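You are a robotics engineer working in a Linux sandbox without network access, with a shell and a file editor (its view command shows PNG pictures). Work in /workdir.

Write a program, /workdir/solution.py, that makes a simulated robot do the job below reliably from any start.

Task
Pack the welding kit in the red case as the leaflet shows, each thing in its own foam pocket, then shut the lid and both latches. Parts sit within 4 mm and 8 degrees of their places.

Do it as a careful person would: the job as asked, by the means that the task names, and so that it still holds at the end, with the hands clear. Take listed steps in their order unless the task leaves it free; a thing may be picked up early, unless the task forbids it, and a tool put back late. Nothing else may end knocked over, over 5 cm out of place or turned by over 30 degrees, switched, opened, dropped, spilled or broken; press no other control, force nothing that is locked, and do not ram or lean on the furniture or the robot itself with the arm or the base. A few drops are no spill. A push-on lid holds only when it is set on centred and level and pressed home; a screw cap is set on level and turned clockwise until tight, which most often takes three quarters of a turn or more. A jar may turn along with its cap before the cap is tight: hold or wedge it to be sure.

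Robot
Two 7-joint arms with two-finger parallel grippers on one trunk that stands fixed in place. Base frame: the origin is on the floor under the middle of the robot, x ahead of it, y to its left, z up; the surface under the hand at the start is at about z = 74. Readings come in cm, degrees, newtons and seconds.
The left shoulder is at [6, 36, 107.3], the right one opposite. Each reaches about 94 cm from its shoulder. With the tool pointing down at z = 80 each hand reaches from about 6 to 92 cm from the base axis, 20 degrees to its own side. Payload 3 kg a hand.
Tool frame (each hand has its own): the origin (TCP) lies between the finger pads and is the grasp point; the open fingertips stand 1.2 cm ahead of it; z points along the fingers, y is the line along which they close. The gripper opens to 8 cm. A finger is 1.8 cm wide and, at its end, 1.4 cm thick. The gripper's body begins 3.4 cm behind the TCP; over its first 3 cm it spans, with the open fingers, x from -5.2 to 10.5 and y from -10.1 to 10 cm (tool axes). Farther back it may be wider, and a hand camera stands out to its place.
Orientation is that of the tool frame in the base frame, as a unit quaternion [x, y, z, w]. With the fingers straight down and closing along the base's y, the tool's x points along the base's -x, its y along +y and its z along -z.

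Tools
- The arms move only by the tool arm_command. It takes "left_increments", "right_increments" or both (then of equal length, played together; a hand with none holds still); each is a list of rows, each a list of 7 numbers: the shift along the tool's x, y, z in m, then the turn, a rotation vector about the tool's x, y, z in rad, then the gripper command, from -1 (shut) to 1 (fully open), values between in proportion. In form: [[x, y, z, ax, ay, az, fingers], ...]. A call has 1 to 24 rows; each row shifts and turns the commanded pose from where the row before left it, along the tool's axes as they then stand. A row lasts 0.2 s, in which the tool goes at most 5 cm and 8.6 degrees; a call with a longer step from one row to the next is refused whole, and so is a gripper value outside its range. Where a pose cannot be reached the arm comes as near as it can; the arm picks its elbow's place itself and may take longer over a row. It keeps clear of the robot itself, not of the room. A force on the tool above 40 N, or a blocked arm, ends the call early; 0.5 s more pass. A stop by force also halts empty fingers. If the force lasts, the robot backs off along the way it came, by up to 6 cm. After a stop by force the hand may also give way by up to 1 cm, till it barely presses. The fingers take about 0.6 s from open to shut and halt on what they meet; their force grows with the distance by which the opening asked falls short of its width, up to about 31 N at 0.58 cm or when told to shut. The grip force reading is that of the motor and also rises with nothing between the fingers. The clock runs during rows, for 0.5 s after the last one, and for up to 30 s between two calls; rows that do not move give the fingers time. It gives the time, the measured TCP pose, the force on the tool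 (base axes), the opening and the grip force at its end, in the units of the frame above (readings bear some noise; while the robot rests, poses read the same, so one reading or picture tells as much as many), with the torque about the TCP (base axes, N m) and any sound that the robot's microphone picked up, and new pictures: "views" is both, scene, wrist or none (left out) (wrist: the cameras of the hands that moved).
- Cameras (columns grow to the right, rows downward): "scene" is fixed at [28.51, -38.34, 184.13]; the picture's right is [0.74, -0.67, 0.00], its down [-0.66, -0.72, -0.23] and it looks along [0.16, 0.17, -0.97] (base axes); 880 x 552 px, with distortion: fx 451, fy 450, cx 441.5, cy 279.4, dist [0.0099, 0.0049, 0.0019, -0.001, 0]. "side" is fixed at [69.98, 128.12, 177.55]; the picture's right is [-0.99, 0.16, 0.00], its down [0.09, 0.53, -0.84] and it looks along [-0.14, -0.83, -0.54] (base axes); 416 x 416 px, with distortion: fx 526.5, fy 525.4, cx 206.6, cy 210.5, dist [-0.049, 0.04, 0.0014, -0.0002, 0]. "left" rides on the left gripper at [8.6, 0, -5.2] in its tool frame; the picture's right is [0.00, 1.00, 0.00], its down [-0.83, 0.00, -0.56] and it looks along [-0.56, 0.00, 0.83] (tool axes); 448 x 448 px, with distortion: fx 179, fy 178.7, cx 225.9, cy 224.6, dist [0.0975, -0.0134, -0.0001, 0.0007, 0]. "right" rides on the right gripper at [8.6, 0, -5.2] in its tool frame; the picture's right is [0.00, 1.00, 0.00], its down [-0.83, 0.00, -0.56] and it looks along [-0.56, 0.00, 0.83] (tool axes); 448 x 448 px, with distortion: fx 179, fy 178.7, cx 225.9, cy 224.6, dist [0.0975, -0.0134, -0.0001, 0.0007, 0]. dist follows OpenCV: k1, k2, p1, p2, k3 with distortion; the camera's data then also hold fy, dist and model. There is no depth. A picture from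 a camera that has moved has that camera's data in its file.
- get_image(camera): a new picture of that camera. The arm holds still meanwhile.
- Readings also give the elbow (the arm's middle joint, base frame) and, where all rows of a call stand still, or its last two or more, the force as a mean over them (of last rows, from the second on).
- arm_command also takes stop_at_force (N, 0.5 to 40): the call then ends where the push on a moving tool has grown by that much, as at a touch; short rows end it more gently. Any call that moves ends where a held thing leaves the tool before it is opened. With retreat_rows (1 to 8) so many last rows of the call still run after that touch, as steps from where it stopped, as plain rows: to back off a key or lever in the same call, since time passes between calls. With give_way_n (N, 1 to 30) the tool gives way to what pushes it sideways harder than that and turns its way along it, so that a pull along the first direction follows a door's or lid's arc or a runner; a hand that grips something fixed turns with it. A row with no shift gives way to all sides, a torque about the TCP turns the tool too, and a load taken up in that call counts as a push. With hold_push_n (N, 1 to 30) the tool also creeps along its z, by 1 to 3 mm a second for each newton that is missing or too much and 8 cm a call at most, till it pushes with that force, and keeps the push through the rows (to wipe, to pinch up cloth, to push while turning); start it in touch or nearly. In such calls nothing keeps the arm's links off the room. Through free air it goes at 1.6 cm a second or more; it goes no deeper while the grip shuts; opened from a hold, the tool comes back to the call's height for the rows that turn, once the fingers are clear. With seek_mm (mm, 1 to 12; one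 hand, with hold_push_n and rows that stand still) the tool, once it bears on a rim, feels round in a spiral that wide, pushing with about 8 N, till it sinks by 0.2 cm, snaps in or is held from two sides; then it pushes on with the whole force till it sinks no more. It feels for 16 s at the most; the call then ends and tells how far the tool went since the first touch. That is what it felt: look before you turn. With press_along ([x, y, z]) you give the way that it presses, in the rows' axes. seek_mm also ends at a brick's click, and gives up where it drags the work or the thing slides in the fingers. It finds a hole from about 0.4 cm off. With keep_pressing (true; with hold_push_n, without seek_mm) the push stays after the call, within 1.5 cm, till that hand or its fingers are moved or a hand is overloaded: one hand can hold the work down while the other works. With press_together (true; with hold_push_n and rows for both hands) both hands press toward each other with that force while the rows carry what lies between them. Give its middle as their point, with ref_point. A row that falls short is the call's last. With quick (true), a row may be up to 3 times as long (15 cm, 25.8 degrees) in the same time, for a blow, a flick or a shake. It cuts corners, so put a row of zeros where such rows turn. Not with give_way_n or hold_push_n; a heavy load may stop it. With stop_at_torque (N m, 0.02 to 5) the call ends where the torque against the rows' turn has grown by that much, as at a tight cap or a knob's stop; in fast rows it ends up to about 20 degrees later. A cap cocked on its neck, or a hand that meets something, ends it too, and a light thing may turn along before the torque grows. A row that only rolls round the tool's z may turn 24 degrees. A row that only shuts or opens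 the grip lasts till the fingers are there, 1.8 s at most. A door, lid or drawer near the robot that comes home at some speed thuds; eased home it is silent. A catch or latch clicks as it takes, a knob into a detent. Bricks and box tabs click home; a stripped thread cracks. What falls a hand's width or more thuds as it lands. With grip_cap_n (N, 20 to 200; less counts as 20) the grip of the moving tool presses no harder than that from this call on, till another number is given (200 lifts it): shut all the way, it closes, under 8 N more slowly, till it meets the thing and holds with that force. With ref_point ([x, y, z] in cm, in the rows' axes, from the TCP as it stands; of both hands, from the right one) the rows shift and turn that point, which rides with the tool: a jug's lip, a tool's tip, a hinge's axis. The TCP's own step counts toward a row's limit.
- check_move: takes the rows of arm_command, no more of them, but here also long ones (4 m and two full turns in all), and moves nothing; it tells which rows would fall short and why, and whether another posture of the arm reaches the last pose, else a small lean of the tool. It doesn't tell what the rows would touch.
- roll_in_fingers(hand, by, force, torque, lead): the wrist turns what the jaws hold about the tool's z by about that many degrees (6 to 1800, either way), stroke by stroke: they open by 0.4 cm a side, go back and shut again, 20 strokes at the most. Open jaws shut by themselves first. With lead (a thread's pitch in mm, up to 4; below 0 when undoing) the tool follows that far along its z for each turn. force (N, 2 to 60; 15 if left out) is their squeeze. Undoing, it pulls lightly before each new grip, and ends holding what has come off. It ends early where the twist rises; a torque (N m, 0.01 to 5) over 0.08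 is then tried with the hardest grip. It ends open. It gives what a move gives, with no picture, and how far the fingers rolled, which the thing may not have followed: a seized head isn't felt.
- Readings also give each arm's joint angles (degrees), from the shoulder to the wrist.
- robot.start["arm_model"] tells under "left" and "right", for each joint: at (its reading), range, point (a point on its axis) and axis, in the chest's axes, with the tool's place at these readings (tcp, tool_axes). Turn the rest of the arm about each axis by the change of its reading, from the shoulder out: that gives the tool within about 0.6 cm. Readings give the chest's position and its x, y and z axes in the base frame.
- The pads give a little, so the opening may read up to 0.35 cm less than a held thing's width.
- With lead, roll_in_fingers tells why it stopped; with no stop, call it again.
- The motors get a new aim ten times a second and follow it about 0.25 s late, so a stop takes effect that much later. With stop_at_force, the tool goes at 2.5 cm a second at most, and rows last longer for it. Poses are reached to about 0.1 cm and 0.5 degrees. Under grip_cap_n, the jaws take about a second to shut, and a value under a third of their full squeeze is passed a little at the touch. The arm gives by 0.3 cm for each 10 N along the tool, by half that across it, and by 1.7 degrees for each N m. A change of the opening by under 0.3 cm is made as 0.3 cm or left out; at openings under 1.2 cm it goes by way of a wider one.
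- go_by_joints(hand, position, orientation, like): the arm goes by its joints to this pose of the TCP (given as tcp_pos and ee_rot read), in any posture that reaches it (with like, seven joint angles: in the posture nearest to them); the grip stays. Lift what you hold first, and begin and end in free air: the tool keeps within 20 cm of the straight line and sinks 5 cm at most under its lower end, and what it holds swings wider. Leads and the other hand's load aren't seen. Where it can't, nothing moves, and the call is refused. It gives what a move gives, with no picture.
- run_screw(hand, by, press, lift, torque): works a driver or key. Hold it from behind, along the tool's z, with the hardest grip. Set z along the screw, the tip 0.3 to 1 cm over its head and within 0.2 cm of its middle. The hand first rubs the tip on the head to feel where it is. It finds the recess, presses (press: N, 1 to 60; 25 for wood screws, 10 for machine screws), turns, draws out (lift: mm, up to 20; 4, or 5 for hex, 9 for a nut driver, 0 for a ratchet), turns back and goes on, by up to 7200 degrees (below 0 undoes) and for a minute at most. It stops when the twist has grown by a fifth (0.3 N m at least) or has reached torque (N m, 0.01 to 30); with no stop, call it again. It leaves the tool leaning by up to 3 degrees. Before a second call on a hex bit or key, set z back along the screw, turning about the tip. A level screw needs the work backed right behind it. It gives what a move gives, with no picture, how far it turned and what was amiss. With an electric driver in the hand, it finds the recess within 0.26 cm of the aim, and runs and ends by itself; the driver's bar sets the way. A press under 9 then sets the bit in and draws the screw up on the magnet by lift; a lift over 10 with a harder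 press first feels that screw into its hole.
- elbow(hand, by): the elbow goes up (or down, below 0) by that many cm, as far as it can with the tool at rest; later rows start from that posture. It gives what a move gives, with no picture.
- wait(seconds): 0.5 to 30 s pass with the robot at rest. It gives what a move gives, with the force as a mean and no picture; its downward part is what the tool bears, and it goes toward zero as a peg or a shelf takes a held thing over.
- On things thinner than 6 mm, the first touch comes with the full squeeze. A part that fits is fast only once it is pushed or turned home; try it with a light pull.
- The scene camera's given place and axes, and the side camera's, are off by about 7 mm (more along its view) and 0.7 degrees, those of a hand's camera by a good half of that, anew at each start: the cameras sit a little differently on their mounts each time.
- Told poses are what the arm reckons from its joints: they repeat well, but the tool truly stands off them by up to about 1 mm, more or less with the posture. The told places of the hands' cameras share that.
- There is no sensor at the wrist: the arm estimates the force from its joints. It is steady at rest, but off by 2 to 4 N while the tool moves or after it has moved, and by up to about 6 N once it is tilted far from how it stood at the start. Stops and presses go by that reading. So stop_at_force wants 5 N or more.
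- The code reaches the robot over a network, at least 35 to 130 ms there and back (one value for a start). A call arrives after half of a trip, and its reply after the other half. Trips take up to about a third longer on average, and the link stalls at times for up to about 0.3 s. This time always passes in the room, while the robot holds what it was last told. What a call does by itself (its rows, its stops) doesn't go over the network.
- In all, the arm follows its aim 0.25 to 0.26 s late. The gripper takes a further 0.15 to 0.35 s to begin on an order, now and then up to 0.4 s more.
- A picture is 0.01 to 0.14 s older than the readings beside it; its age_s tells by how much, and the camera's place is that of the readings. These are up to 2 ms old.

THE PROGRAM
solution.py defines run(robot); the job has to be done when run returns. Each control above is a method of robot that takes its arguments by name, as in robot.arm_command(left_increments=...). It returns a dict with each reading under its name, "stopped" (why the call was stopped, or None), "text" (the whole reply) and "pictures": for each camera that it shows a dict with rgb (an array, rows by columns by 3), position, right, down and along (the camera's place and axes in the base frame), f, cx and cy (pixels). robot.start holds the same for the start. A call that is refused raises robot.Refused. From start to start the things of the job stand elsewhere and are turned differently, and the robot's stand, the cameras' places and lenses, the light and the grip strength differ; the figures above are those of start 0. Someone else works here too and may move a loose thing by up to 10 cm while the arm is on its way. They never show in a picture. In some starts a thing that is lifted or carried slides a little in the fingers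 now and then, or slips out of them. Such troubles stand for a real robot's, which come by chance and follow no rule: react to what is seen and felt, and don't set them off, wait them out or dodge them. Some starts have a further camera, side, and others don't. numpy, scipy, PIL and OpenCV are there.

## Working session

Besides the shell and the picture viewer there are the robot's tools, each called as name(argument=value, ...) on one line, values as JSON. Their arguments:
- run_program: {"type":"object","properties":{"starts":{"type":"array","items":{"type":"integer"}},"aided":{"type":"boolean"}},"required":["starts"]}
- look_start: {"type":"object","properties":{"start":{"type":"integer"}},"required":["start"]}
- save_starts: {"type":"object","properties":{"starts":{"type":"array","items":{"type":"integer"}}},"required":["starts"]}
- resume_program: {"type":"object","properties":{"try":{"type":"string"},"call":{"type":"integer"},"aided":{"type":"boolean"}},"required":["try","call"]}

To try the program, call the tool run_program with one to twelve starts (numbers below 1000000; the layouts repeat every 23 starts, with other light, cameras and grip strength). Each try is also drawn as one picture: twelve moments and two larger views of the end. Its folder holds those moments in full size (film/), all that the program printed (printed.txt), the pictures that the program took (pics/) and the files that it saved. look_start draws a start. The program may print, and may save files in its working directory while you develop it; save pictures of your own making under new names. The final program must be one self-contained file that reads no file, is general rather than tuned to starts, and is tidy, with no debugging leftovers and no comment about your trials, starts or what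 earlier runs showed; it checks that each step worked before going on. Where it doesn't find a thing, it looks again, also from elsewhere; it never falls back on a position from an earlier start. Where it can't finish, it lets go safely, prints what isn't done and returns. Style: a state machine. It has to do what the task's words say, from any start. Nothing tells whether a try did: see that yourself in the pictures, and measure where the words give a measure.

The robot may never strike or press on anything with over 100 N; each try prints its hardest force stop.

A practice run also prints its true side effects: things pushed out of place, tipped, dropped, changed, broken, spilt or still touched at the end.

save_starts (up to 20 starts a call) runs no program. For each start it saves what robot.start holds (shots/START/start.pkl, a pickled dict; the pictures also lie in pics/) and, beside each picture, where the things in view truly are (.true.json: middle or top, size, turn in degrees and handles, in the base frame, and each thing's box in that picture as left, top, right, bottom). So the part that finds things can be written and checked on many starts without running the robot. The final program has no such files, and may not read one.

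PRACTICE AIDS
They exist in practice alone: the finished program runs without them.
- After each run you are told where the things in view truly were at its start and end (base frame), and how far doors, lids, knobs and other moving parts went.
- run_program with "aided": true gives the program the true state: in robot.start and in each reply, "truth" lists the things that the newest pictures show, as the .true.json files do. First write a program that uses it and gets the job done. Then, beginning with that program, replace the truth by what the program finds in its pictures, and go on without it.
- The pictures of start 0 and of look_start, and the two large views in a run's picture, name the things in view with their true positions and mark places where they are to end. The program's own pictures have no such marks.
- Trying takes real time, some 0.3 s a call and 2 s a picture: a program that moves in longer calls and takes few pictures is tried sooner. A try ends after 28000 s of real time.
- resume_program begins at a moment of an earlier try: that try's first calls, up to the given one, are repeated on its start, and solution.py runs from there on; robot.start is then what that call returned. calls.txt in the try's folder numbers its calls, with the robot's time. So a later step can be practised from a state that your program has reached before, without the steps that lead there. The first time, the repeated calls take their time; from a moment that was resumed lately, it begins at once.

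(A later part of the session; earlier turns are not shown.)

```bash
cd /workdir && cat src/f_plan.py
```

```text
# ---------------------------------------------------------------------------- planning

TILTS = (0, -8, 8, -15, 15, -22, 22, -28, 28, -34, 34, -40, 40, 46, 52, 58)


@dataclass(eq=False)
class Grasp:
    """The tool's frame in a part's, before the fingers close and after. A plain one is fit for packing."""
    before: np.ndarray
    after: np.ndarray
    width: float
    span: float
    cost: float = 0.0
    lift: float = 0.5
    rise: float = 4.5
    flat: float = 0.0
    plain: bool = True

    def way(self, pose):
        """The poses by which the tool leaves a part at a pose: up, then back along itself or flatter."""
        at = pose @ self.before
        lifted = shift(z=self.lift) @ at
        return [at, lifted, shift(*(-self.flat * unit(at[:2, 2]))) @ lifted @ shift(z=self.rise / at[2, 2])]


def tilted_tool(tilt, sink):
    """A tilted tool with its tips at height 0, centred on their lowest stretch; and how long that is."""
    pad = np.array([(x, 0, z) for x in np.linspace(-0.9, 0.9, 19) for z in np.linspace(-1.2, FINGERTIP, 25)])
    tilted = tool((0, 0, 0)) @ spin(y=tilt)
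    x, _, z = carry(tilted, pad).T
    sunk = x[z < z.min() + sink]
    return shift(-(sunk.min() + sunk.max()) / 2, 0, -z.min()) @ tilted, np.ptp(sunk)


@lru_cache(None)
def grasps(kind):
    """All the ways to take a part of this kind, the best first."""
    result = []
    for grip, tilt in itertools.product(kind.grips, TILTS):
        tilted, sunk = tilted_tool(tilt, min(1.3, kind.height - grip.at[2]))
        variants = ([(0, 0, 0)] + [(skew, 0, 0) for skew in grip.skews] + [(0, lean, 0) for lean in grip.leans]
                    + [(0, 0, offset) for offset in grip.offsets])
        for skew, lean, offset in variants:
            span = (grip.width + sunk * abs(np.sin(np.radians(skew)))) / np.cos(np.radians(skew))
            rise = max(0.0, (span / 2 + 2) * abs(np.sin(np.radians(lean))) + 0.2 - grip.at[2])
            cost = 0.08 * (abs(tilt) + abs(skew)) + 0.3 * abs(lean) + 6 * abs(offset) + 0.4 * np.hypot(*grip.at[:2])
            for yaw in grip.yaws if span + 0.6 < FULL_OPENING else ():
                before, after = (frame(np.add(grip.at, (0, 0, rise)), (0, 0, yaw + off))
                                 @ frame((offset, 0, 0), (lean, 0, 0)) @ tilted for off in (skew, 0))
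                if not skew or distance(kind.solids, carry(before, cloud(fingers(span + 0.6), 0.5))).min() > 0.05:
                    grasp = Grasp(before, after, grip.width, span, cost, 1.6 if skew else 0.5,
                                  plain=abs(tilt) <= 28 and not (skew or lean or offset))
                    result += [grasp] + [replace(grasp, cost=cost + 1, rise=2.3 - grasp.lift, flat=flat, plain=False)
                                         for flat in (0, 2.5) if tilt >= 15]
    return sorted(result, key=lambda grasp: grasp.cost)


@lru_cache(None)
def presses(kind):
    """All the ways to press on a part of this kind with the shut fingers."""
    result = []
    for top, yaw, tilt in itertools.product(kind.tops, range(0, 360, 15), (0, 15, 28, 40, 46, 52)):
        pose = frame(np.subtract(top, (0, 0, 0.2)), (0, 0, yaw)) @ tilted_tool(tilt, 0.05)[0]
        result.append(Grasp(pose, pose, 0, 0, 0.08 * tilt + 0.4 * np.hypot(*top[:2]), 0.8, 0.2, tilt / 25, False))
    return result


def plain_grasps(kind):
    return [grasp for grasp in grasps(kind) if grasp.plain]


def held(load):
    """The grasp in which a load is."""
    return Grasp(inverse(load.pose), inverse(load.pose), load.width, load.width)


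@dataclass(frozen=True)
class LidHold:
    """An arm holds the lid by a latch's lip, with a tilt that changes from low to open.

    The flap folds as the lid is raised and unfolds as it is lowered, so that it twists less in the fingers.
    """
    arm: Arm
    latch: float
    tilts: tuple
    low: float
    FOLD = 45

    def pose(self, case, angle, fold=0.0):
        at = carry(lid_frame(angle) @ flap_frame(self.latch, fold), (-3.7, 0, -0.7))
        return case @ tool(at) @ spin(y=np.interp(angle, (self.low + 30, LID_OPEN), self.tilts))

    def swing(self, start, end, fold, step=2.5):
        """The lid's angles and the flap's folds on the way from start to end."""
        angles = np.linspace(start, end, int(abs(end - start) / step) + 2)
        return list(zip(angles, np.clip(fold + angles - start, 0, self.FOLD)))

    @property
    def firm(self):
        return abs(self.arm.width - 3.0) < 0.4


@dataclass
class Pick:
    """A planned pick. With a pull, the shut fingers only press on the part and draw it that far."""
    arm: Arm
    part: Part
    grasp: Grasp
    opening: float
    hold: LidHold = None
    direct: bool = False
    pull: np.ndarray = None


class Router:
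    """Finds the postures through which an arm can swing, as it is now, without touching."""

    LEVERS = np.array([1.1, 1.1, 0.9, 0.8, 0.35, 0.35, 0.18])
    WANTED, LEAST = 0.9, 0.45

    def __init__(self, arm, solids, chance):
        self.arm, self.solids, self.chance = arm, solids, chance

    def room(self, angles, enough=1.2):
        arm = self.arm
        return arm.room_in(np.array(angles), self.solids, max(arm.opening, arm.width), arm.load, enough)

    def lengths(self, a, b):
        return np.linalg.norm((a - b) * self.LEVERS, axis=-1)

    def route(self, goal):
        """The stops on the way to the goal, as poses and postures."""
        (end,), (reachable,) = self.arm.postures([goal])
        path = reachable and self.connect(self.arm.angles, end)
        if reachable and not path:
            out, back = self.escape(self.arm.angles), self.escape(end)
            middle = self.connect(out[-1], back[-1])
            path = middle and self.shorten(out[:-1] + middle + back[-2::-1])
        if not path:
            raise NoWay(f"the {self.arm.side} arm has no clear way")
        stops = np.vstack([np.linspace(a, b, 2 + int(self.lengths(a, b) / 45))[1:] for a, b in zip(path, path[1:])])
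        return list(zip([*self.arm.chain(stops)[2][:-1], goal], stops))

    def clear(self, a, b, rooms, wanted):
        """Whether a leg keeps the wanted room, or near its ends about the rooms that they have."""
        gone = np.linspace(0, self.lengths(a, b), 3 + int(self.lengths(a, b) / 1.2))
        needed = [np.maximum(room - 0.15, np.minimum(0.1, room - 0.15 + 0.1 * way))
                  for room, way in zip(rooms, (gone, gone[::-1]))]
        return (self.room(np.linspace(a, b, len(gone))) >= np.minimum(wanted, np.min(needed, 0))).all()

    def connect(self, start, end):
        """The shortest clear path by way of poses above and behind its ends; legs are checked as they are needed."""
        ends = self.arm.chain(np.array([start, end]))[2]
        vias = [pose @ shift(z=-back) for pose in ends for back in (7, 15)]
        vias += [shift(*(-back * unit(pose[:2, 2])), up) @ pose for pose in ends for back, up in ((4, 0), (8, 2), (14, 7))]
        for pose, facing, up, back in itertools.product(ends, ends, (4, 10, 20), (0, 14)):
            vias.append(shift(*(pose[:3, 3] - facing[:3, 3] + (-back, 0, up))) @ facing)
        angles, reachable = self.arm.postures(vias)
        nodes = np.vstack([start, end, angles[reachable & (self.room(angles) > 0.5)]])
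        rooms, costs, checked = self.room(nodes), self.lengths(nodes[:, None], nodes) + 4, set()
        for _ in range(150):
            before, path = dijkstra(costs, indices=1, return_predecessors=True)[1], [0]
            if before[0] < 0:
                break
            while path[-1] != 1:
                path.append(before[path[-1]])
            for a, b in set(zip(path, path[1:])) - checked:
                if not self.clear(nodes[a], nodes[b], rooms[[a, b]], self.WANTED):
                    costs[a, b] = costs[b, a] = 0
                    break
                checked.add((a, b))
            else:
                return list(nodes[path])
        return None

    def random_steps(self, angles):
        """For each posture a short step of the joints that shifts and turns the tool about a few axes."""
        shape = (len(angles), 6)
        twists = self.chance.uniform(-1, 1, shape) * (self.chance.random(shape) < 0.55) * (3.5, 3.5, 3.5, 6, 6, 10)
        return (twists[:, None] @ np.linalg.pinv(self.arm.slopes(angles)[1], 0.02))[:, 0]

    def escape(self, start):
        """Short steps from a posture out into the open: through roomy ones, upward, and away from those tried."""
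        arm = self.arm
        nodes, parents, rooms, tried = start[None], [0], self.room([start]), np.zeros((0, 7))
        heights, crowding = arm.chain(nodes)[2][:, 2, 3], np.zeros(1)

        def nearness(a, b):
            return np.exp(-(self.lengths(a[:, None], b) / 3) ** 2).sum(1)

        for _ in range(300):
            order = np.argsort(0.12 * crowding - np.minimum(rooms, 1.4) - 0.2 * heights)
            if heights[order[0]] > max(heights[0] + 8, BENCH_HEIGHT + 24) and rooms[order[0]] > 1.3:
                break
            sources = np.resize(order[:3], 45)
            steps = self.random_steps(nodes[sources])
            ends, halfway = nodes[sources] + steps, nodes[sources] + steps / 2
            found = self.room(np.vstack([ends, halfway]), 1.4).reshape(2, -1).min(0)
            good = (found > np.minimum(self.LEAST, rooms[sources] - 0.01)) & arm.in_range(ends, 3)
            crowding += nearness(nodes, nodes[order[:3]])
            tried = np.vstack([tried, nodes[order[:3]]])
            if good.any():
                nodes, parents = np.vstack([nodes, ends[good]]), parents + list(sources[good])
                rooms, heights = np.r_[rooms, found[good]], np.r_[heights, arm.chain(ends[good])[2][:, 2, 3]]
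                crowding = np.r_[crowding, nearness(ends[good], tried)]
        path = [order[0]]
        while path[-1]:
            path.append(parents[path[-1]])
        return list(nodes[path[::-1]])

    def shorten(self, path):
        """Leaves out the stops that can be cut off with hardly less room."""
        rooms, kept = self.room(path), [0]
        while kept[-1] < len(path) - 1:
            a = kept[-1]
            kept.append(next((b for b in range(len(path) - 1, a + 1, -1) if self.clear(
                path[a], path[b], rooms[[a, b]], min(self.WANTED, rooms[a + 1:b].min() - 0.05))), a + 1))
        return [path[k] for k in kept]


class Planner:
    """Finds routes, viewpoints, grasps and resting places that the arms can take without touching."""

    PLACE_HOVER = 4.3
    RELEASE = 0.4

    def __init__(self, scene, arms):
        self.scene, self.arms = scene, arms
        self.chance = np.random.default_rng(0)
        self.whim = 0.0

    def other(self, arm):
        return self.arms[arm is self.arms[0]]

    def jitter(self, count):
        """Random costs, so that a step that has failed is planned differently."""
        return self.whim * self.chance.random(count)

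    def obstacles(self, arm, hold=None, without=None):
        """What is in an arm's way while the other one is parked or holds the lid."""
        other = self.other(arm)
        pose = hold.pose(self.scene.case, hold.low) if hold else other.parking
        return self.scene.fixtures(hold.low if hold else None) + self.scene.things(without) + other.solids(pose)

    def obstacles_now(self, arm):
        return self.scene.fixtures() + self.scene.things() + self.other(arm).solids()

    def route(self, arm, goal):
        """A way that also stays above any small thing that has not been seen yet."""
        bench, *solids = self.obstacles_now(arm)
        lowest = arm.hand_room(np.array([arm.aim, goal]), [bench], arm.opening, arm.load, 5).min()
        return Router(arm, solids + [bench.moved(shift(z=np.clip(lowest - 1.2, 0, 3.5)))], self.chance).route(goal)

    def retreat(self, arm):
        """The roomiest pose a little way up or back from where an arm has stopped."""
        back = -unit(arm.pose[:3, 2] * (1, 1, 0))
        poses = [shift(*(back * far + (0, 0, up))) @ arm.pose for far, up in ((0, 3), (2, 2), (3, 0), (0, 1), (0, 0))]
        return poses[arm.room(poses, self.obstacles_now(arm), arm.width, arm.load).argmax()]

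    def viewpoint(self, arms, target, far, hold=None, facing=None, oblique=0.0):
        """An arm and a pose from which its camera sees a point from about so far and so oblique."""
        poses, costs = [], []
        for yaw, tilt, up, scale in itertools.product(range(0, 360, 30), (0, 20, -20), (0, 17, 34), (1, 1.35, 1.8)):
            pose = tool((0, 0, 0), yaw) @ spin(y=tilt)
            way = (pose @ spin(y=up - CAMERA_SLANT))[:3, 2]
            poses.append(shift(*(target - way * far * scale - pose[:3, :3] @ CAMERA_AT)) @ pose)
            costs.append(abs(CAMERA_SLANT - up - tilt - oblique) + 0.6 * abs(tilt) + 0.2 * up + 60 * (scale - 1))
        best = (np.inf, None, None)
        for arm in arms:
            solids = self.obstacles(arm, hold)
            totals = (np.array(costs) + 10 * self.jitter(len(costs)) + 0.3 * np.linalg.norm(target - arm.shoulder)
                      + [0.15 * apart(pose, arm.aim if facing is None else facing)[1] for pose in poses])
            for batch in np.array_split(np.argsort(totals), 9):
                rooms = arm.room([poses[k] for k in batch], solids, FULL_OPENING)
                good = [k for k, room in zip(batch, rooms) if room > 1.2 and poses[k][2, 3] > BENCH_HEIGHT + 6
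                        and not hidden(solids, carry(poses[k], CAMERA_AT), target[None] + (0, 0, 1), 0, 0.75).any()]
                if good:
                    best = min(best, (totals[good[0]], arm, poses[good[0]]), key=lambda option: option[0])
                    break
        if best[1] is None:
            raise NoWay("no camera gets a view of that place")
        return best[1:]

    def insertions(self, arm, options, pocket, margin=0.1):
        """For each grasp: the cost of packing with it, and the part's frame in the pocket's as it is let go."""
        kind = pocket.kind
        solids = self.scene.fixtures(LID_OPEN) + self.scene.things() + self.other(arm).solids(self.other(arm).parking)
        turns = [spin(z=yaw) for yaw in np.arange(0, 360, kind.repeat or 15)]
        seats = np.array([[self.scene.case @ pocket.pose @ turn @ grasp.after for turn in turns] for grasp in options])
        seats, same = np.unique(np.round(seats.reshape(-1, 4, 4), 6) + 0.0, axis=0, return_inverse=True)
        openings = np.zeros(len(seats))
        openings[same.ravel()] = np.repeat([grasp.width + self.RELEASE for grasp in options], len(turns))
        costs, heights = np.full(len(seats), np.inf), np.zeros(len(seats))
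        untried = arm.room(shift(z=kind.depth + self.PLACE_HOVER) @ seats, solids, openings) > margin + 0.4
        for height in np.arange(0, kind.depth - margin - 0.1, 0.1):
            if untried.any():
                rooms = arm.room(shift(z=height) @ seats[untried], solids, openings[untried], enough=0.3)
                costs[untried] = np.where(rooms > margin / 2, 4 * height + 5 * (0.3 - rooms), np.inf)
                heights[untried] = height
                untried &= np.isinf(costs)
        costs += self.jitter(len(seats)) + [0.004 * apart(seat, tool(seat[:3, 3]))[1] for seat in seats]
        return [(costs[row].min(), shift(z=heights[row][costs[row].argmin()]) @ turns[costs[row].argmin()])
                for row in same.reshape(len(options), -1)]

    def pickups(self, arm, kind, options, pose, solids):
        """For each grasp: the cost of taking a part at a pose with it, and how wide to open for that."""
        ways = np.array([grasp.way(pose) for grasp in options])
        ways = np.concatenate([ways, (ways[:, 1:2] + ways[:, 2:]) / 2], 1)
        spans, margins = np.array([(grasp.span, 0.1 if grasp.plain else 0.03) for grasp in options]).T
        costs, openings = np.full(len(ways), np.inf), np.zeros(len(ways))
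        free = min(0.2, kind.skin.clearance(solids, pose[None], 1)[0] - 0.05)
        for play in (1.2, 0.6):
            chosen = np.flatnonzero(np.isinf(costs) & (spans + play <= FULL_OPENING))
            least = np.full(len(ways), 0.4)
            for stage, extra in enumerate((0, 0, 0.5, 0)):
                rooms = arm.room(ways[chosen, stage], solids, spans[chosen] + play, enough=0.4 + extra)
                carried = ways[chosen, stage] @ np.reshape([inverse(options[k].after) for k in chosen], (-1, 4, 4))
                least[chosen] = np.minimum(least[chosen], rooms - extra)
                chosen = chosen[(rooms > margins[chosen]) & (kind.skin.clearance(solids, carried, 0.3) > free)]
            costs[chosen] = [options[k].cost + 8 * (0.4 - least[k]) + 2 * (1.2 - play) for k in chosen]
            openings[chosen] = spans[chosen] + play
        for k in np.flatnonzero(np.isfinite(costs)):
            at = ways[k, 0]
            costs[k] += 0.004 * apart(at, tool(at[:3, 3]))[1] + 0.04 * np.linalg.norm(at[:3, 3] - arm.shoulder)
        return costs + self.jitter(len(ways)), openings

    def picks(self, part, options, holds, pose=None):
        """The ways to take a part with these grasps while the lid is held so, each with its cost."""
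        result = []
        for hold in filter(None, holds) if self.scene.behind_lid(part) else holds:
            for arm in [self.other(hold.arm)] if hold else self.arms:
                costs, openings = self.pickups(arm, part.kind, options, part.pose if pose is None else pose,
                                               self.obstacles(arm, hold, part))
                result += [(costs[k], Pick(arm, part, options[k], openings[k], hold))
                           for k in np.flatnonzero(np.isfinite(costs))]
        return sorted(result, key=lambda way: way[0])

    def direct_pick(self, part, pocket, hold):
        """The best pick after which the part can go straight into its pocket."""
        ways, totals = self.picks(part, plain_grasps(part.kind), [hold]), []
        for arm in self.arms:
            own = [(cost, pick) for cost, pick in ways if pick.arm is arm]
            if own:
                packings = self.insertions(arm, [pick.grasp for _, pick in own], pocket)
                totals += [(cost + more, pick) for (cost, pick), (more, _) in zip(own, packings) if np.isfinite(more)]
        return replace(min(totals, key=lambda way: way[0])[1], direct=True) if totals else None

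    def holds(self, hold):
        """The lid left open, held as it is now, and held by any other arm."""
        present = [hold] if hold else []
        return [None] + present + [other for other in self.lid_holds() if not hold or other.arm is not hold.arm]

    def staged_pick(self, part, hold):
        """The best pick after which the part can be set down where it is easy to take."""
        ways = self.picks(part, grasps(part.kind), self.holds(hold))
        ways.sort(key=lambda way: way[0] + 3 * (way[1].hold is not hold))
        for _, pick in ways[:3] + ways[3::len(ways) // 4 + 1]:
            load = Load(part.kind, inverse(pick.grasp.after), pick.grasp.width)
            if self.resting_place(pick.arm, load, part.pose, pick.hold, part) is not None:
                return pick
        return None

    def pull(self, part, hold):
        """The shortest way to draw a part along the bench to where it can be picked."""
        kind, holds = part.kind, self.holds(hold)
        starts = self.picks(part, presses(kind), holds) if kind.tops else []
        options = list({pick.grasp: None for _, pick in starts})
        around = self.scene.fixtures(LID_OPEN)[1:] + self.scene.things(part)
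        for length in (4, 7, 10) if starts else ():
            ways = []
            for yaw in kind.pulls:
                step = (part.pose @ spin(z=yaw))[:3, 0] * length
                poses = np.array([shift(*step * share) @ part.pose for share in np.linspace(0, 1, length + 1)])
                rooms = kind.skin.clearance(around, poses, 0.5)
                if rooms.min() > rooms[0] - 0.1 and self.scene.on_bench(poses[-1]):
                    ends = {(pick.arm, pick.hold, pick.grasp): cost for cost, pick in self.picks(part, options, holds, poses[-1])}
                    drags = [(cost + ends[pick.arm, pick.hold, pick.grasp], pick) for cost, pick in starts
                             if (pick.arm, pick.hold, pick.grasp) in ends]
                    after = drags and self.picks(part, grasps(kind), holds, poses[-1])
                    if len(after) > 3:
                        cost, pick = min(drags, key=lambda way: way[0])
                        ways.append((cost + 2 * after[3][0], replace(pick, opening=0, pull=step)))
            if ways:
                return min(ways, key=lambda way: way[0])[1]
        return None

    def pick(self, part, pocket, hold=None):
        """The best way to get a part: straight into its pocket, else by a resting place, else by a pull."""
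        return self.direct_pick(part, pocket, hold) or self.staged_pick(part, hold) or self.pull(part, hold)

    def clear_up(self, part, hold):
        """A pick that takes a near neighbour of a part away."""
        gaps = {other: distance(other.solids, carry(part.pose, part.kind.shell)).min()
                for other in self.scene.loose if other is not part and other.kind.grips}
        near = sorted((other for other in gaps if gaps[other] < 5), key=gaps.get)
        return next(filter(None, (self.staged_pick(other, hold) for other in near)), None)

    def resting_place(self, arm, load, near, hold=None, without=None):
        """A frame on the bench at which the load can be set down, to be packed from there."""
        scene, kind, options = self.scene, load.kind, plain_grasps(load.kind)
        pocket = next(pocket for pocket in scene.empty_pockets() if pocket.kind is kind)
        packing = {hand: [grasp for grasp, (cost, _) in zip(options, self.insertions(hand, options, pocket, 0.12))
                          if np.isfinite(cost)] for hand in self.arms}
        spots = plane_points(scene.bench, np.arange(-18, 25, 2.0), np.arange(-42, 48, 2.0), -FOAM_HEIGHT).reshape(-1, 3)
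        things = scene.fixtures(LID_OPEN)[1:] + scene.things(without)
        spots = spots[distance(things, spots + (0, 0, 1.5)) > 3]
        turns = np.array([spin(z=yaw) for yaw in range(0, 360, 15 if kind.repeat else 45)])
        poses = (np.array([frame(spot) for spot in spots]).reshape(-1, 1, 4, 4) @ turns).reshape(-1, 4, 4)
        bounds = moved(scene.bench, [box(-40, -20.6, -60, 150, -5, 5), box(10, 48, -27, 27, -5, 5), box(-40, 48, 46, 90, -5, 5)])
        rooms = Skin(cloud(kind.solids, 1.5), 3).clearance(things + bounds, poses, 4)
        costs = 0.04 * np.linalg.norm((poses - near)[:, :3, 3], axis=1) - rooms + self.jitter(len(poses))
        poses = poses[[k for k in np.argsort(costs) if rooms[k] > 1.0]]
        now, later = self.obstacles(arm, hold, without), scene.fixtures(LID_OPEN) + scene.things(without)
        for first in range(0, len(poses), 200):
            batch = poses[first:first + 200]
            batch = batch[arm.room(batch @ inverse(load.pose), now, load.width + 1.2) > 0.1]
            for pose in batch[::len(batch) // 5 + 1]:
                if (np.isfinite(self.pickups(arm, kind, [held(load)], pose, now)[0][0])
                        and any(np.isfinite(self.pickups(hand, kind, choice, pose, later)[0]).sum() > 1
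                                for hand, choice in packing.items() if choice)):
                    return pose
        return None

    def lid_holds(self, lows=(12, 20, 30)):
        """For each arm that can, its best way of taking the lid down to one of these angles."""
        scene, holds = self.scene, []
        for arm in self.arms:
            choices = itertools.product(lows, LATCHES, (0, -15, 15, 30), (-10, -25, -40, -55))
            others = scene.things() + self.other(arm).solids(self.other(arm).parking)
            for low, latch, *tilts in sorted(choices, key=lambda c: (
                    2 * c[0] - 1.5 * c[1] * np.sign(arm.shoulder[1]) + 0.4 * abs(c[2]) + 0.2 * abs(c[3]))):
                hold = LidHold(arm, latch, tuple(tilts), low)
                stages = hold.swing(LID_OPEN, low, 0, 25) + hold.swing(low, LID_OPEN, 0, 25)[1:]
                poses = [hold.pose(scene.case, *stage) for stage in stages]
                if arm.postures(poses + [poses[end] @ shift(z=-4) for end in (0, -1)])[1].all() and all(
                        arm.room(pose, scene.fixtures(angle, []) + others, 5)[0] > 0.3
                        for pose, (angle, _) in zip(poses, stages)):
                    holds.append(hold)
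                    break
        return holds

    def shutting_hold(self):
        holds = self.lid_holds((0,))
        if not holds:
            raise NoWay("no arm can take the lid all the way down")
        return holds[int(self.whim) % len(holds)]

    def touch(self, pocket):
        """An arm, a pose and an opening with which the fingertips rest on top of a packed part."""
        kind, seat = pocket.kind, self.scene.case @ self.scene.packed[pocket]
        grip = kind.grips[0]
        top, opening = kind.tops[0] if kind.tops else (0, 0, kind.height), max(0.0, grip.width - 2)
        poses = np.array([seat @ frame(top, (0, 0, yaw)) @ tilted_tool(tilt, 0.05)[0]
                          for tilt in TILTS[:9] for yaw in grip.yaws])
        ways = []
        for arm in self.arms:
            solids = self.obstacles(arm, None, pocket)
            good = np.all([arm.room(shift(z=up) @ poses, solids, opening) > 0.05 for up in (0, 4)], axis=0)
            ways += [(slant(pose) + 0.1 * apart(pose, arm.aim)[0], arm, pose) for pose in poses[good]]
        if not ways:
            raise NoWay(f"the packed {kind.name} cannot be touched")
        return *min(ways, key=lambda way: way[0])[1:], opening

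    def latch_push(self, latch):
        """An arm and the poses through which its shut fingertips fold a latch down, leaning as they must."""
        corners = np.array([(x, y, FINGERTIP) for x in (-0.9, 0.9) for y in (-1.4, 1.4)])
        angles, leans = np.array([-50, *range(-10, 91, 10)]), np.array([-15, -9, -4, 3, 10, 18, 26, 34])

        def pose(angle, hand, radius):
            tips = carry(hand, corners)
            lead = tips @ (1, 0, -1)
            point = np.add((-12.9, latch, 3.1), carry(spin(y=-angle), (-radius, 0, 0.15)))
            return self.scene.case @ shift(*(point - tips[lead > lead.max() - 0.1].mean(0))) @ hand

        for radius, aside in itertools.product((2.8, 2.4), (0, 14, 21, 27, 33, 39)):
            ways = []
            for arm, yaw, side in itertools.product(self.arms, (0, 180, -15, 15, 165, 195), {aside, -aside}):
                hand = tool((0, 0, 0), yaw, (side, 0, 0))
                poses = np.array([[pose(angle, spin(y=lean) @ hand, radius) for lean in leans] for angle in angles])
                solids = self.scene.fixtures(0, []) + self.other(arm).solids(self.other(arm).parking)
                good = (arm.room(poses, solids, 0).reshape(poses.shape[:2]) > 0.05) & (leans < 87 - angles[:, None])
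                chosen = good.argmax(1)
                arc = list(poses[np.arange(len(angles)), chosen])
                if good.any(1).all() and np.ptp(arm.postures(arc)[0][:, 6]) < 120:
                    ways.append((leans[chosen].max() + abs((yaw + 90) % 180 - 90) + 0.01 * yaw + 9 * self.jitter(1)[0], arm, arc))
            if ways:
                return min(ways, key=lambda way: way[0])[1:]
        raise NoWay("no arm reaches the latch")
```

```bash
cd /workdir && cat src/e_scene.py src/d_arm.py dev/debug.py
```

```text
# ---------------------------------------------------------------------------- what is known

@dataclass(eq=False)
class Part:
    """A thing that lies loose, the views in which it was last seen from near by, and whether it was put there."""
    kind: Kind
    pose: np.ndarray
    views: tuple = ()
    staged: bool = False

    @property
    def solids(self):
        return moved(self.pose, self.kind.solids)


class Scene:
    """The case with its lid, the furniture round it, and the things that are loose or packed."""

    def __init__(self, case):
        self.case = self.bench = case
        self.lid = LID_OPEN
        self.folds = dict.fromkeys(LATCHES, 0.0)
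        self.loose = []
        self.packed = {}
        self.mistakes = []

    def fixtures(self, lid=None, flaps=LATCHES):
        lid = moved(lid_frame(self.lid if lid is None else lid),
                    LID + [FLAP.moved(flap_frame(latch, self.folds[latch])) for latch in flaps])
        return moved(self.bench, [BENCH] + FURNITURE) + moved(self.case, [FOAM] + TRAY + lid)

    def things(self, without=None):
        """The loose and the packed things, leaving out one part or pocket."""
        packed = [moved(self.case @ pose, pocket.kind.solids) for pocket, pose in self.packed.items() if pocket is not without]
        return sum([part.solids for part in self.loose if part is not without] + packed, [])

    def behind_lid(self, part):
        x, y, _ = carry(inverse(self.case), part.pose[:3, 3])
        return bool(x > 12 and abs(y) < 16)

    def on_bench(self, pose):
        x, y, _ = carry(inverse(self.bench), pose[:3, 3])
        return -19 < x < 45 and y > -43

    def empty_pockets(self):
        return [pocket for pocket in POCKETS if pocket not in self.packed]

    def missing(self, kind):
        """How many parts of a kind are neither packed nor found."""
        wanted = sum(pocket.kind is kind for pocket in self.empty_pockets()) if kind.pockets else 1
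        return wanted - sum(part.kind is kind for part in self.loose)

    def forget(self, part):
        self.loose.remove(part)
        self.mistakes.append(part)

    def confirm(self, part, kind, pose, views):
        """Takes over what a near look has shown. Another part that was taken for this one is forgotten."""
        part.kind, part.pose, part.views = kind, pose, views
        if self.missing(kind) < 0:
            others = [other for other in self.loose if other.kind is kind and other is not part]
            self.loose.remove(others[0] if others else part)

    def fit_case(self, views, reaches, arm=None, solids=()):
        """Fits the case's frame to the mouths of the empty pockets, or to the parts once all are in."""
        mouths = [pocket.edges for pocket in self.empty_pockets()]

        def edges(eye):
            return joined(mouths or [carry_edges(pose, pocket.kind.edges(carry(inverse(pose), eye)))
                                     for pocket, pose in self.packed.items()])

        doubt = (1, 1, 0.003, 0.02, 0.02, 2) if arm else (1, 1, 0.08, 0.08, 0.08, 2)
        solids = moved(self.case, TRAY) + list(solids) + (self.things() if mouths else moved(self.case, [SUNK_FOAM]))
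        return fit(views, edges, level(self.case, FOAM_TOP), doubt, reaches, solids, arm=arm)

    def shows_lid_shut(self, view):
        points = plane_points(self.case, np.arange(-9, 10), np.arange(-16, 17), 4.8)
        return redness(view.sample(view.project(points)))[view.sees(points)].mean() > 0.5

    def fit_packed(self, views, pocket):
        return fit(views, pocket.kind.edges, self.case @ self.packed[pocket], (0.05, 0.05, 0.3, 2, 2, 1), (5, 3, 2, 1.5),
                   self.things(pocket) + moved(self.case, TRAY + [SUNK_FOAM]))

    def identify(self, view, part):
        """The kind that fits a part best, of those that it may be taken for, and its fit."""
        pose, fits = part.pose, {}
        if part.kind is MARKER:
            other_way, cap = pose @ shift(y=-3.2) @ spin(z=180), np.linspace((0, 2.3, 1.2), (0, 4.5, 1.2), 6)
            solids = self.fixtures()[1:] + self.things(part)
            if view.light(carry(other_way, cap), solids) < 0.8 * view.light(carry(pose, cap), solids):
                pose = other_way
        for kind in CUPS + NOSES if part.kind in CUPS + NOSES else [part.kind]:
            turns = (0, 90, 180, 270) if kind is TAPE else (0,)
            fits[kind] = max((self.fit_part([view], Part(kind, pose @ spin(z=turn)), (6, 4, 2.5, 1.5), part, 0.8)
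                              for turn in turns), key=lambda found: found.agreement)
        return max(fits.items(), key=lambda item: item[1].agreement + 0.05 * (item[0] is part.kind))

    def fit_part(self, views, part, reaches, without=None, search=0.0):
        """Fits a part that stands on the bench, after a search that far round its supposed place."""
        kind, pose = part.kind, part.pose
        doubt = (0.5, 0.5, 0.05 if len(views) > 1 else 0.01, 0.05, 0.05, 8)
        views = [view for view in views if np.linalg.norm(view.eye - pose[:3, 3]) < 30 + kind.radius]
        solids = self.fixtures()[1:] + self.things(without or part)
        if search:
            pose, score = max((slide(views, kind.edges, spun, search, solids)
                               for spun in [turned(pose, (0, 0, yaw)) for yaw in ((0, -7, 7) if kind.repeat else (0,))]),
                              key=lambda result: result[1])
            if score < 0.12:
                return Fit(pose)
        return fit(views, kind.edges, pose, doubt, (12, 9, *reaches) if kind is WELDER else reaches, solids)

    def detect(self, views):
        """Looks in the views for the things that are missing, the plainest first."""
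        solids = moved(self.bench, FURNITURE) + moved(self.case, TRAY + moved(lid_frame(self.lid), LID))
        tops = {}
        for group in ([WELDER], [BLOCK], [TAPE], [FOOT], [KEY], [MARKER], [COUPLER], CUPS + NOSES, [BOLT]):
            wanted, finds = sum(self.missing(kind) for kind in group), []
            if not wanted or not views:
                continue
            focus = group[0].focus
            top = tops[focus] = tops.get(focus) or TopView(views, self.bench, focus, solids)
            low = top.points[top.seen] * (1, 1, 0) + (0, 0, BENCH_HEIGHT + 1.5)
            free = top.seen.copy()
            free[top.seen] = distance(moved(self.case, [FOAM]) + self.things(), low) > 0.8
            for kind in group:
                for pose in top.guesses(kind, np.eye(4), free, 3 + wanted * (3 if kind is BOLT else 1)):
                    found = self.fit_part(views, Part(kind, pose), (4, 3, 2, 1.5), search=1.8)
                    finds.append((found.agreement * found.count / (found.count + 20), Part(kind, found.pose)))
            settled = []
            for score, part in sorted(finds, key=lambda find: -find[0]):
                mistaken = any(other.kind is part.kind and apart(part.pose, other.pose)[0] < 0.6 for other in self.mistakes)
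                taken = any(apart(part.pose, other.pose)[0] < part.kind.radius for other in settled)
                room = part.kind.skin.clearance(self.fixtures()[1:], part.pose[None], 1)[0]
                if score > 0.4 and room > -0.25 and not mistaken and not taken:
                    settled.append(part)
                    if self.missing(part.kind) > 0:
                        self.loose.append(part)


# ---------------------------------------------------------------------------- the arms

class Setback(Exception):
    """A step did not work out as planned."""


class NoWay(Setback):
    """No move could be planned."""


@dataclass
class Load:
    """A part in the fingers: its frame in the tool's, its width, and how well the camera saw it there."""
    kind: Kind
    pose: np.ndarray
    width: float
    agreement: float = 0.0


class Arm:
    """One arm: its readings, its kinematics with the elbow up, and its moves."""

    BODY = Skin(cloud(PALM + CAMERA_BODY + WRIST, 1.1), 3.5)
    FINGER = Skin(cloud(FINGER, 0.4), 1.2)
    ELBOW_PLAY = np.array([0.5, 0.5, 1, 1, 1, 1.5, 1.5, 1.5, 1.5, 1.5, 1])
    CENTRING = np.array([0, 0, 1.0, 0, 0.15, 0, 0])
    JOINT_MARGINS = np.array([[10, -10], [8, -8], [20, -20], [30, -3], [20, -20], [8, -8], [10, -10]])

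    def __init__(self, robot, side):
        self.robot, self.side = robot, side
        model = robot.start["arm_model"][side]
        chest = frame(robot.start["chest position"])
        chest[:3, :3] = np.transpose(robot.start["chest axes"])
        self.rest_angles = np.array(model["at"], float)
        self.limits = np.array(model["range"], float) + self.JOINT_MARGINS
        self.pivots = carry(chest, model["point"])
        self.axes = unit(np.array(model["axis"]) @ chest[:3, :3].T)
        self.shoulder, self.sense = self.pivots[0], np.sign(self.axes[0, 2])
        self.column = disc(11, -35, 8).moved(frame(self.shoulder))
        self.parking = tool(self.shoulder + (32, 0, 20))
        self.sounds = ""
        self.read(robot.start)
        self.camera = inverse(self.pose) @ camera_frame(robot.start["pictures"][side])
        self.mount = np.eye(4)
        self.load = None
        self.rest_pose = self.aim = self.pose
        self.opening = min(self.width, FULL_OPENING)

    def read(self, reply):
        self.reply = reply
        self.pose = frame(reply[self.side + "_tcp_pos"],
                          Rotation.from_quat(reply[self.side + "_ee_rot"]).as_rotvec(degrees=True))
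        self.width = reply[self.side + "_width"]
        self.force = np.array(reply[self.side + "_contact_force"], float)
        self.angles = np.array(reply[self.side + "_joint angles"], float)
        self.sounds += "".join(line for line in reply["text"].splitlines() if "heard" in line)

    @property
    def holds_load(self):
        return self.width > self.load.width - min(0.8, 0.6 * self.load.width)

    # Kinematics

    def chain(self, angles):
        """The joints' points and axes and the tool's pose, for each row of joint angles."""
        motion = np.tile(np.eye(4), (len(angles), 1, 1))
        pivots, axes = [], []
        for pivot, axis, change in zip(self.pivots, self.axes, np.radians(angles - self.rest_angles).T):
            pivots.append(motion[:, :3, :3] @ pivot + motion[:, :3, 3])
            axes.append(motion[:, :3, :3] @ axis)
            step = np.tile(np.eye(4), (len(angles), 1, 1))
            step[:, :3, :3] = Rotation.from_rotvec(change[:, None] * axis).as_matrix()
            step[:, :3, 3] = pivot - step[:, :3, :3] @ pivot
            motion = motion @ step
        return np.stack(pivots, 1), np.stack(axes, 1), motion @ self.rest_pose

    def slopes(self, angles):
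        """The tool's pose, and how each joint shifts it (in units of 30 cm) and turns it."""
        pivots, axes, poses = self.chain(angles)
        return poses, np.concatenate([np.cross(axes, poses[:, None, :3, 3] - pivots) / 30, axes], 2)

    def postures(self, poses):
        """The joint angles for each pose, and whether they are well in range."""
        poses = np.array(poses)
        wrists = poses[:, :3, 3] - 21 * poses[:, :3, 2] - self.shoulder
        bearing = np.degrees(np.arctan2(wrists[:, 1], wrists[:, 0]))
        yaw = np.degrees(np.arctan2(-poses[:, 0, 1] - poses[:, 1, 0], poses[:, 1, 1] - poses[:, 0, 0]))
        middle = self.limits[6].mean()
        angles = np.tile([0.0, 0, 0, 125, 0, 55, 0], (len(poses), 1))
        angles[:, 0] = self.sense * bearing
        angles[:, 6] = self.sense * (bearing - yaw)
        for pull in np.geomspace(0.3, 3e-4, 14):
            reached, slopes = self.slopes(angles)
            twist = Rotation.from_matrix(poses[:, :3, :3] @ reached[:, :3, :3].transpose(0, 2, 1)).as_rotvec()
            miss = np.c_[(poses - reached)[:, :3, 3] / 30, twist]
            change = np.linalg.solve(slopes @ slopes.transpose(0, 2, 1) + pull * np.diag(self.CENTRING + 0.02),
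                                     slopes @ miss[..., None] - pull * (self.CENTRING * np.radians(angles))[..., None])
            angles += np.degrees(np.clip(change[..., 0], -0.5, 0.5))
        angles[:, 6] = middle + (angles[:, 6] - middle + 180) % 360 - 180
        return angles, self.in_range(angles) & (np.abs(miss).max(1) < 0.002)

    def in_range(self, angles, excess=0.0):
        return ((angles >= self.limits[:, 0] - excess) & (angles <= self.limits[:, 1] + excess)).all(1)

    def links(self, angles):
        """Balls that cover the links: their middles for each row of joint angles, and their radii."""
        pivots, axes, _ = self.chain(angles)
        wrist, inward, back = pivots[:, 5], axes[:, 5] * self.sense, unit(pivots[:, 3] - pivots[:, 5])
        back = axes[:, 4] * np.sign((axes[:, 4] * back).sum(1, keepdims=True))
        balls = [(wrist + along * back + aside * inward, radius) for along, aside, radius in (
            (0, 1, 5.5), (0, 7.5, 5.8), (7, 7.5, 5.5), (14, 5, 6.5), (21, 1.5, 7), (29, 0, 7), (36, 0, 7.5))]
        balls += [(pivots[:, 3] + aside * axes[:, 3], 7.5) for aside in (-5, 5)]
        balls += [(pivots[:, 2], 7.5), ((pivots[:, 2] + pivots[:, 0]) / 2, 7)]
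        return np.stack([middle for middle, _ in balls], 1), np.array([radius for _, radius in balls])

    def hand_room(self, poses, solids, opening, load=None, enough=1.5):
        """How much room the hand has to spare at each pose; below zero if it touches."""
        aside = np.zeros_like(poses)
        aside[:, :3, 3] = poses[:, :3, 1] * np.reshape(opening, (-1, 1)) / 2
        skins = [(poses, self.BODY, 0.3), (poses + aside, self.FINGER, 0), ((poses - aside) @ spin(z=180), self.FINGER, 0)]
        spare = np.full(len(poses), float(enough))
        for at, skin, pad in skins + ([(poses @ load.pose, load.kind.skin, 0)] if load else []):
            free = spare > -0.5
            spare[free] = np.minimum(spare[free], skin.clearance(solids + [self.column], at[free], enough + pad) - pad)
        return spare

    def link_room(self, angles, solids):
        middles, radii = self.links(angles)
        return (distance(solids, middles) - radii - self.ELBOW_PLAY).min(1)

    def room_in(self, angles, solids, opening, load=None, enough=1.5):
        """How much room the whole arm has to spare in each posture."""
        return np.minimum(self.link_room(angles, solids),
                          self.hand_room(self.chain(angles)[2], solids, opening, load, enough))

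    def room(self, poses, solids, opening, load=None, enough=1.5):
        """How much room the whole arm has to spare at each pose; below zero where it cannot reach."""
        poses = np.reshape(poses, (-1, 4, 4))
        spare = self.hand_room(poses, solids, opening, load, enough)
        free = spare > -0.3
        if free.any():
            angles, reachable = self.postures(poses[free])
            spare[free] = np.where(reachable, np.minimum(spare[free], self.link_room(angles, solids)), -1)
        return spare

    def solids(self, pose=None):
        """The arm as an obstacle, where it is or with its tool at a pose."""
        middles, radii = self.links(self.angles[None] if pose is None else self.postures([pose])[0])
        hand = PALM + CAMERA_BODY + WRIST + fingers(self.width)
        hand += moved(self.load.pose, self.load.kind.solids) if self.load else []
        return (moved(self.pose if pose is None else pose, hand) + [self.column]
                + [disc(r + 1, -r, r).moved(frame(middle)) for middle, r in zip(middles[0], radii)])

    # Moves

    def command(self, rows, **options):
        self.read(self.robot.arm_command(**{self.side + "_increments": rows}, **options))
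        return self.reply["stopped"]

    def row(self, step=np.eye(4)):
        return [*map(float, step[:3, 3] / 100), *map(float, np.radians(turn_of(step))),
                float(np.clip(2 * self.opening / FULL_OPENING - 1, -1, 1))]

    def travel(self, *goals, step=2.0, turn=4.0, **options):
        """Goes straight through the poses, in rows of at most step and turn. Tells whether it was stopped."""
        poses = [self.aim]
        for goal in goals:
            start, change = poses[-1], inverse(poses[-1]) @ goal
            count = max(1, int(np.ceil(max(np.divide(apart(start, goal), (step, turn))) - 1e-6)))
            poses += [start @ frame(change[:3, 3] * share, turn_of(change) * share)
                      for share in np.arange(1, count + 1) / count]
        rows = [self.row(inverse(a) @ b) for a, b in zip(poses, poses[1:])]
        for first in range(0, len(rows), 24):
            if self.command(rows[first:first + 24], **options):
                self.aim = self.pose
                return True
        self.aim = poses[-1]
        return False

    def move(self, *goals, **options):
        """Goes straight through the poses, where nothing should be in the way."""
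        self.travel(*goals, **options)
        self.check_arrival()

    def swing(self, pose, angles):
        """Goes by the joints to a pose in a posture."""
        self.read(self.robot.go_by_joints(hand=self.side, position=pose[:3, 3].tolist(), like=angles.tolist(),
                                          orientation=Rotation.from_matrix(pose[:3, :3]).as_quat().tolist()))
        self.aim = pose
        self.check_arrival()

    def check_arrival(self):
        far, angle = apart(self.pose, self.aim)
        if self.load and not self.holds_load:
            raise Setback(f"the {self.load.kind.name} has slipped out of the fingers")
        if self.reply["stopped"] or far > 1.0 or angle > 4:
            self.aim = self.pose
            raise Setback(f"the {self.side} arm did not get through ({self.reply['stopped'] or 'out of reach'})")

    def grip(self, opening, squeeze=200):
        self.opening = float(np.clip(opening, 0, FULL_OPENING))
        self.command([self.row()] * 4, grip_cap_n=squeeze)

    def release(self, gap):
        self.grip(self.load.width + gap + 0.2)
        self.load = None

    def look(self):
        self.command([self.row()], views="wrist")
        return View(self.reply["pictures"][self.side], self)


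# ---- development only: notes and logs
import pickle, time, os
np.set_printoptions(suppress=True, precision=2, linewidth=170)
LOG = dict(log=[], notes=[])
import builtins
_dbg = open('debug.txt', 'w')
def print(*a, show=False):
    builtins.print(*a, file=_dbg, flush=True)
    if show: builtins.print(*a)
_look = Arm.look
def _logged_look(self):
    v = _look(self); r = self.reply
    pic = {k: x for k, x in r['pictures'][self.side].items()}
    LOG['log'].append(dict(side=self.side, pic=pic, tool=self.pose, width=self.width, truth=r.get('truth'), time=r['time'], load=self.load and (self.load.kind.name, self.load.pose.copy())))
    return v
Arm.look = _logged_look
def _delta(a, b):
    return f"d{(a[:3,3]-b[:3,3])} r{Rotation.from_matrix(a[:3,:3]@b[:3,:3].T).as_rotvec(degrees=True).round(1)}"
def note(job, what, *a):
    t = max(arm.reply['time'] for arm in job.arms); n = len(LOG['log']) - 1
    if isinstance(what, State):
        extra = ''
        if what in (State.INSPECT, State.PICK, State.PULL):
            p = job.plan; g = p.part.pose @ p.grasp.before
            extra = f"{p.part.kind.name} {carry(inverse(job.scene.bench),p.part.pose[:3,3])[:2].round(1)} {p.arm.side} yaw{np.degrees(np.arctan2(-g[0,1]-g[1,0],g[1,1]-g[0,0])):.0f} slant{slant(g):.0f} skew{apart(p.grasp.before,p.grasp.after)[1]:.0f} open{p.opening:.1f} lid{job.scene.lid} {'direct' if p.direct else ''} {'' if p.pull is None else p.pull}"
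        if what is State.CHOOSE and job.scene and len(job.scene.loose) != getattr(job, '_n', 0) - 1:
            extra = ' '.join(f"{p.kind.name.replace(' ','')[:9]}{tuple(carry(inverse(job.scene.bench),p.pose[:3,3])[:2].round().astype(int).tolist())+((round(heading(p.pose)),) if p.kind.repeat else ())}".replace(' ','') for p in job.scene.loose)
        if what is State.CHOOSE: job._n = len(job.scene.loose)
        print(f"[{t:.0f}s cpu{time.process_time():.0f} call{CALLS[0]}] {what.name} {extra}")
    elif a and isinstance(a[0], Fit):
        f = a[0]; ref = a[1]
        if what == 'load': text = _delta(inverse(a[3]) @ f.pose, inverse(a[3]) @ ref)
        else: text = _delta(f.pose, ref)
        print(f"   #{n} {what} {f.agreement:.2f} n{f.count} {text}" + (f" z{f.pose[2,3]:.2f}" if what != 'load' else ''))
        LOG['notes'].append((n, what, f.pose, a[2].name if len(a) > 2 else None, job.scene and job.scene.case.copy()))
    elif a and isinstance(a[0], Arm):
        print(f"   {what} {_delta(a[0].pose, a[1])} F{a[0].force} w{a[0].width} q{a[0].angles.round()} {a[2:]}")
    else:
        print('  ', what, *a)
CALLS = [0]
class Counting:
    def __init__(s, r): s.r = r
    def __getattr__(s, k):
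        f = getattr(s.r, k)
        if k in ('start', 'Refused'): return f
        def call(**kw):
            CALLS[0] += 1; out = f(**kw)
            heard = [l for l in out['text'].split('\n') if 'heard' in l]
            if heard or out.get('stopped'): print(f"      call{CALLS[0]} {k}", heard, out.get('stopped'))
            return out
        return call
def script(job): job.run()
def run(robot):
    job = Job(Counting(robot))
    try: script(job)
    finally:
        LOG.update(case=job.scene and job.scene.bench, mounts={a.side: a.mount for a in job.arms}, cameras={a.side: a.camera for a in job.arms})
        print('mounts', [(a.mount[:3,3], turn_of(a.mount)) for a in job.arms])
        pickle.dump(LOG, open('log.pkl', 'wb'))
```

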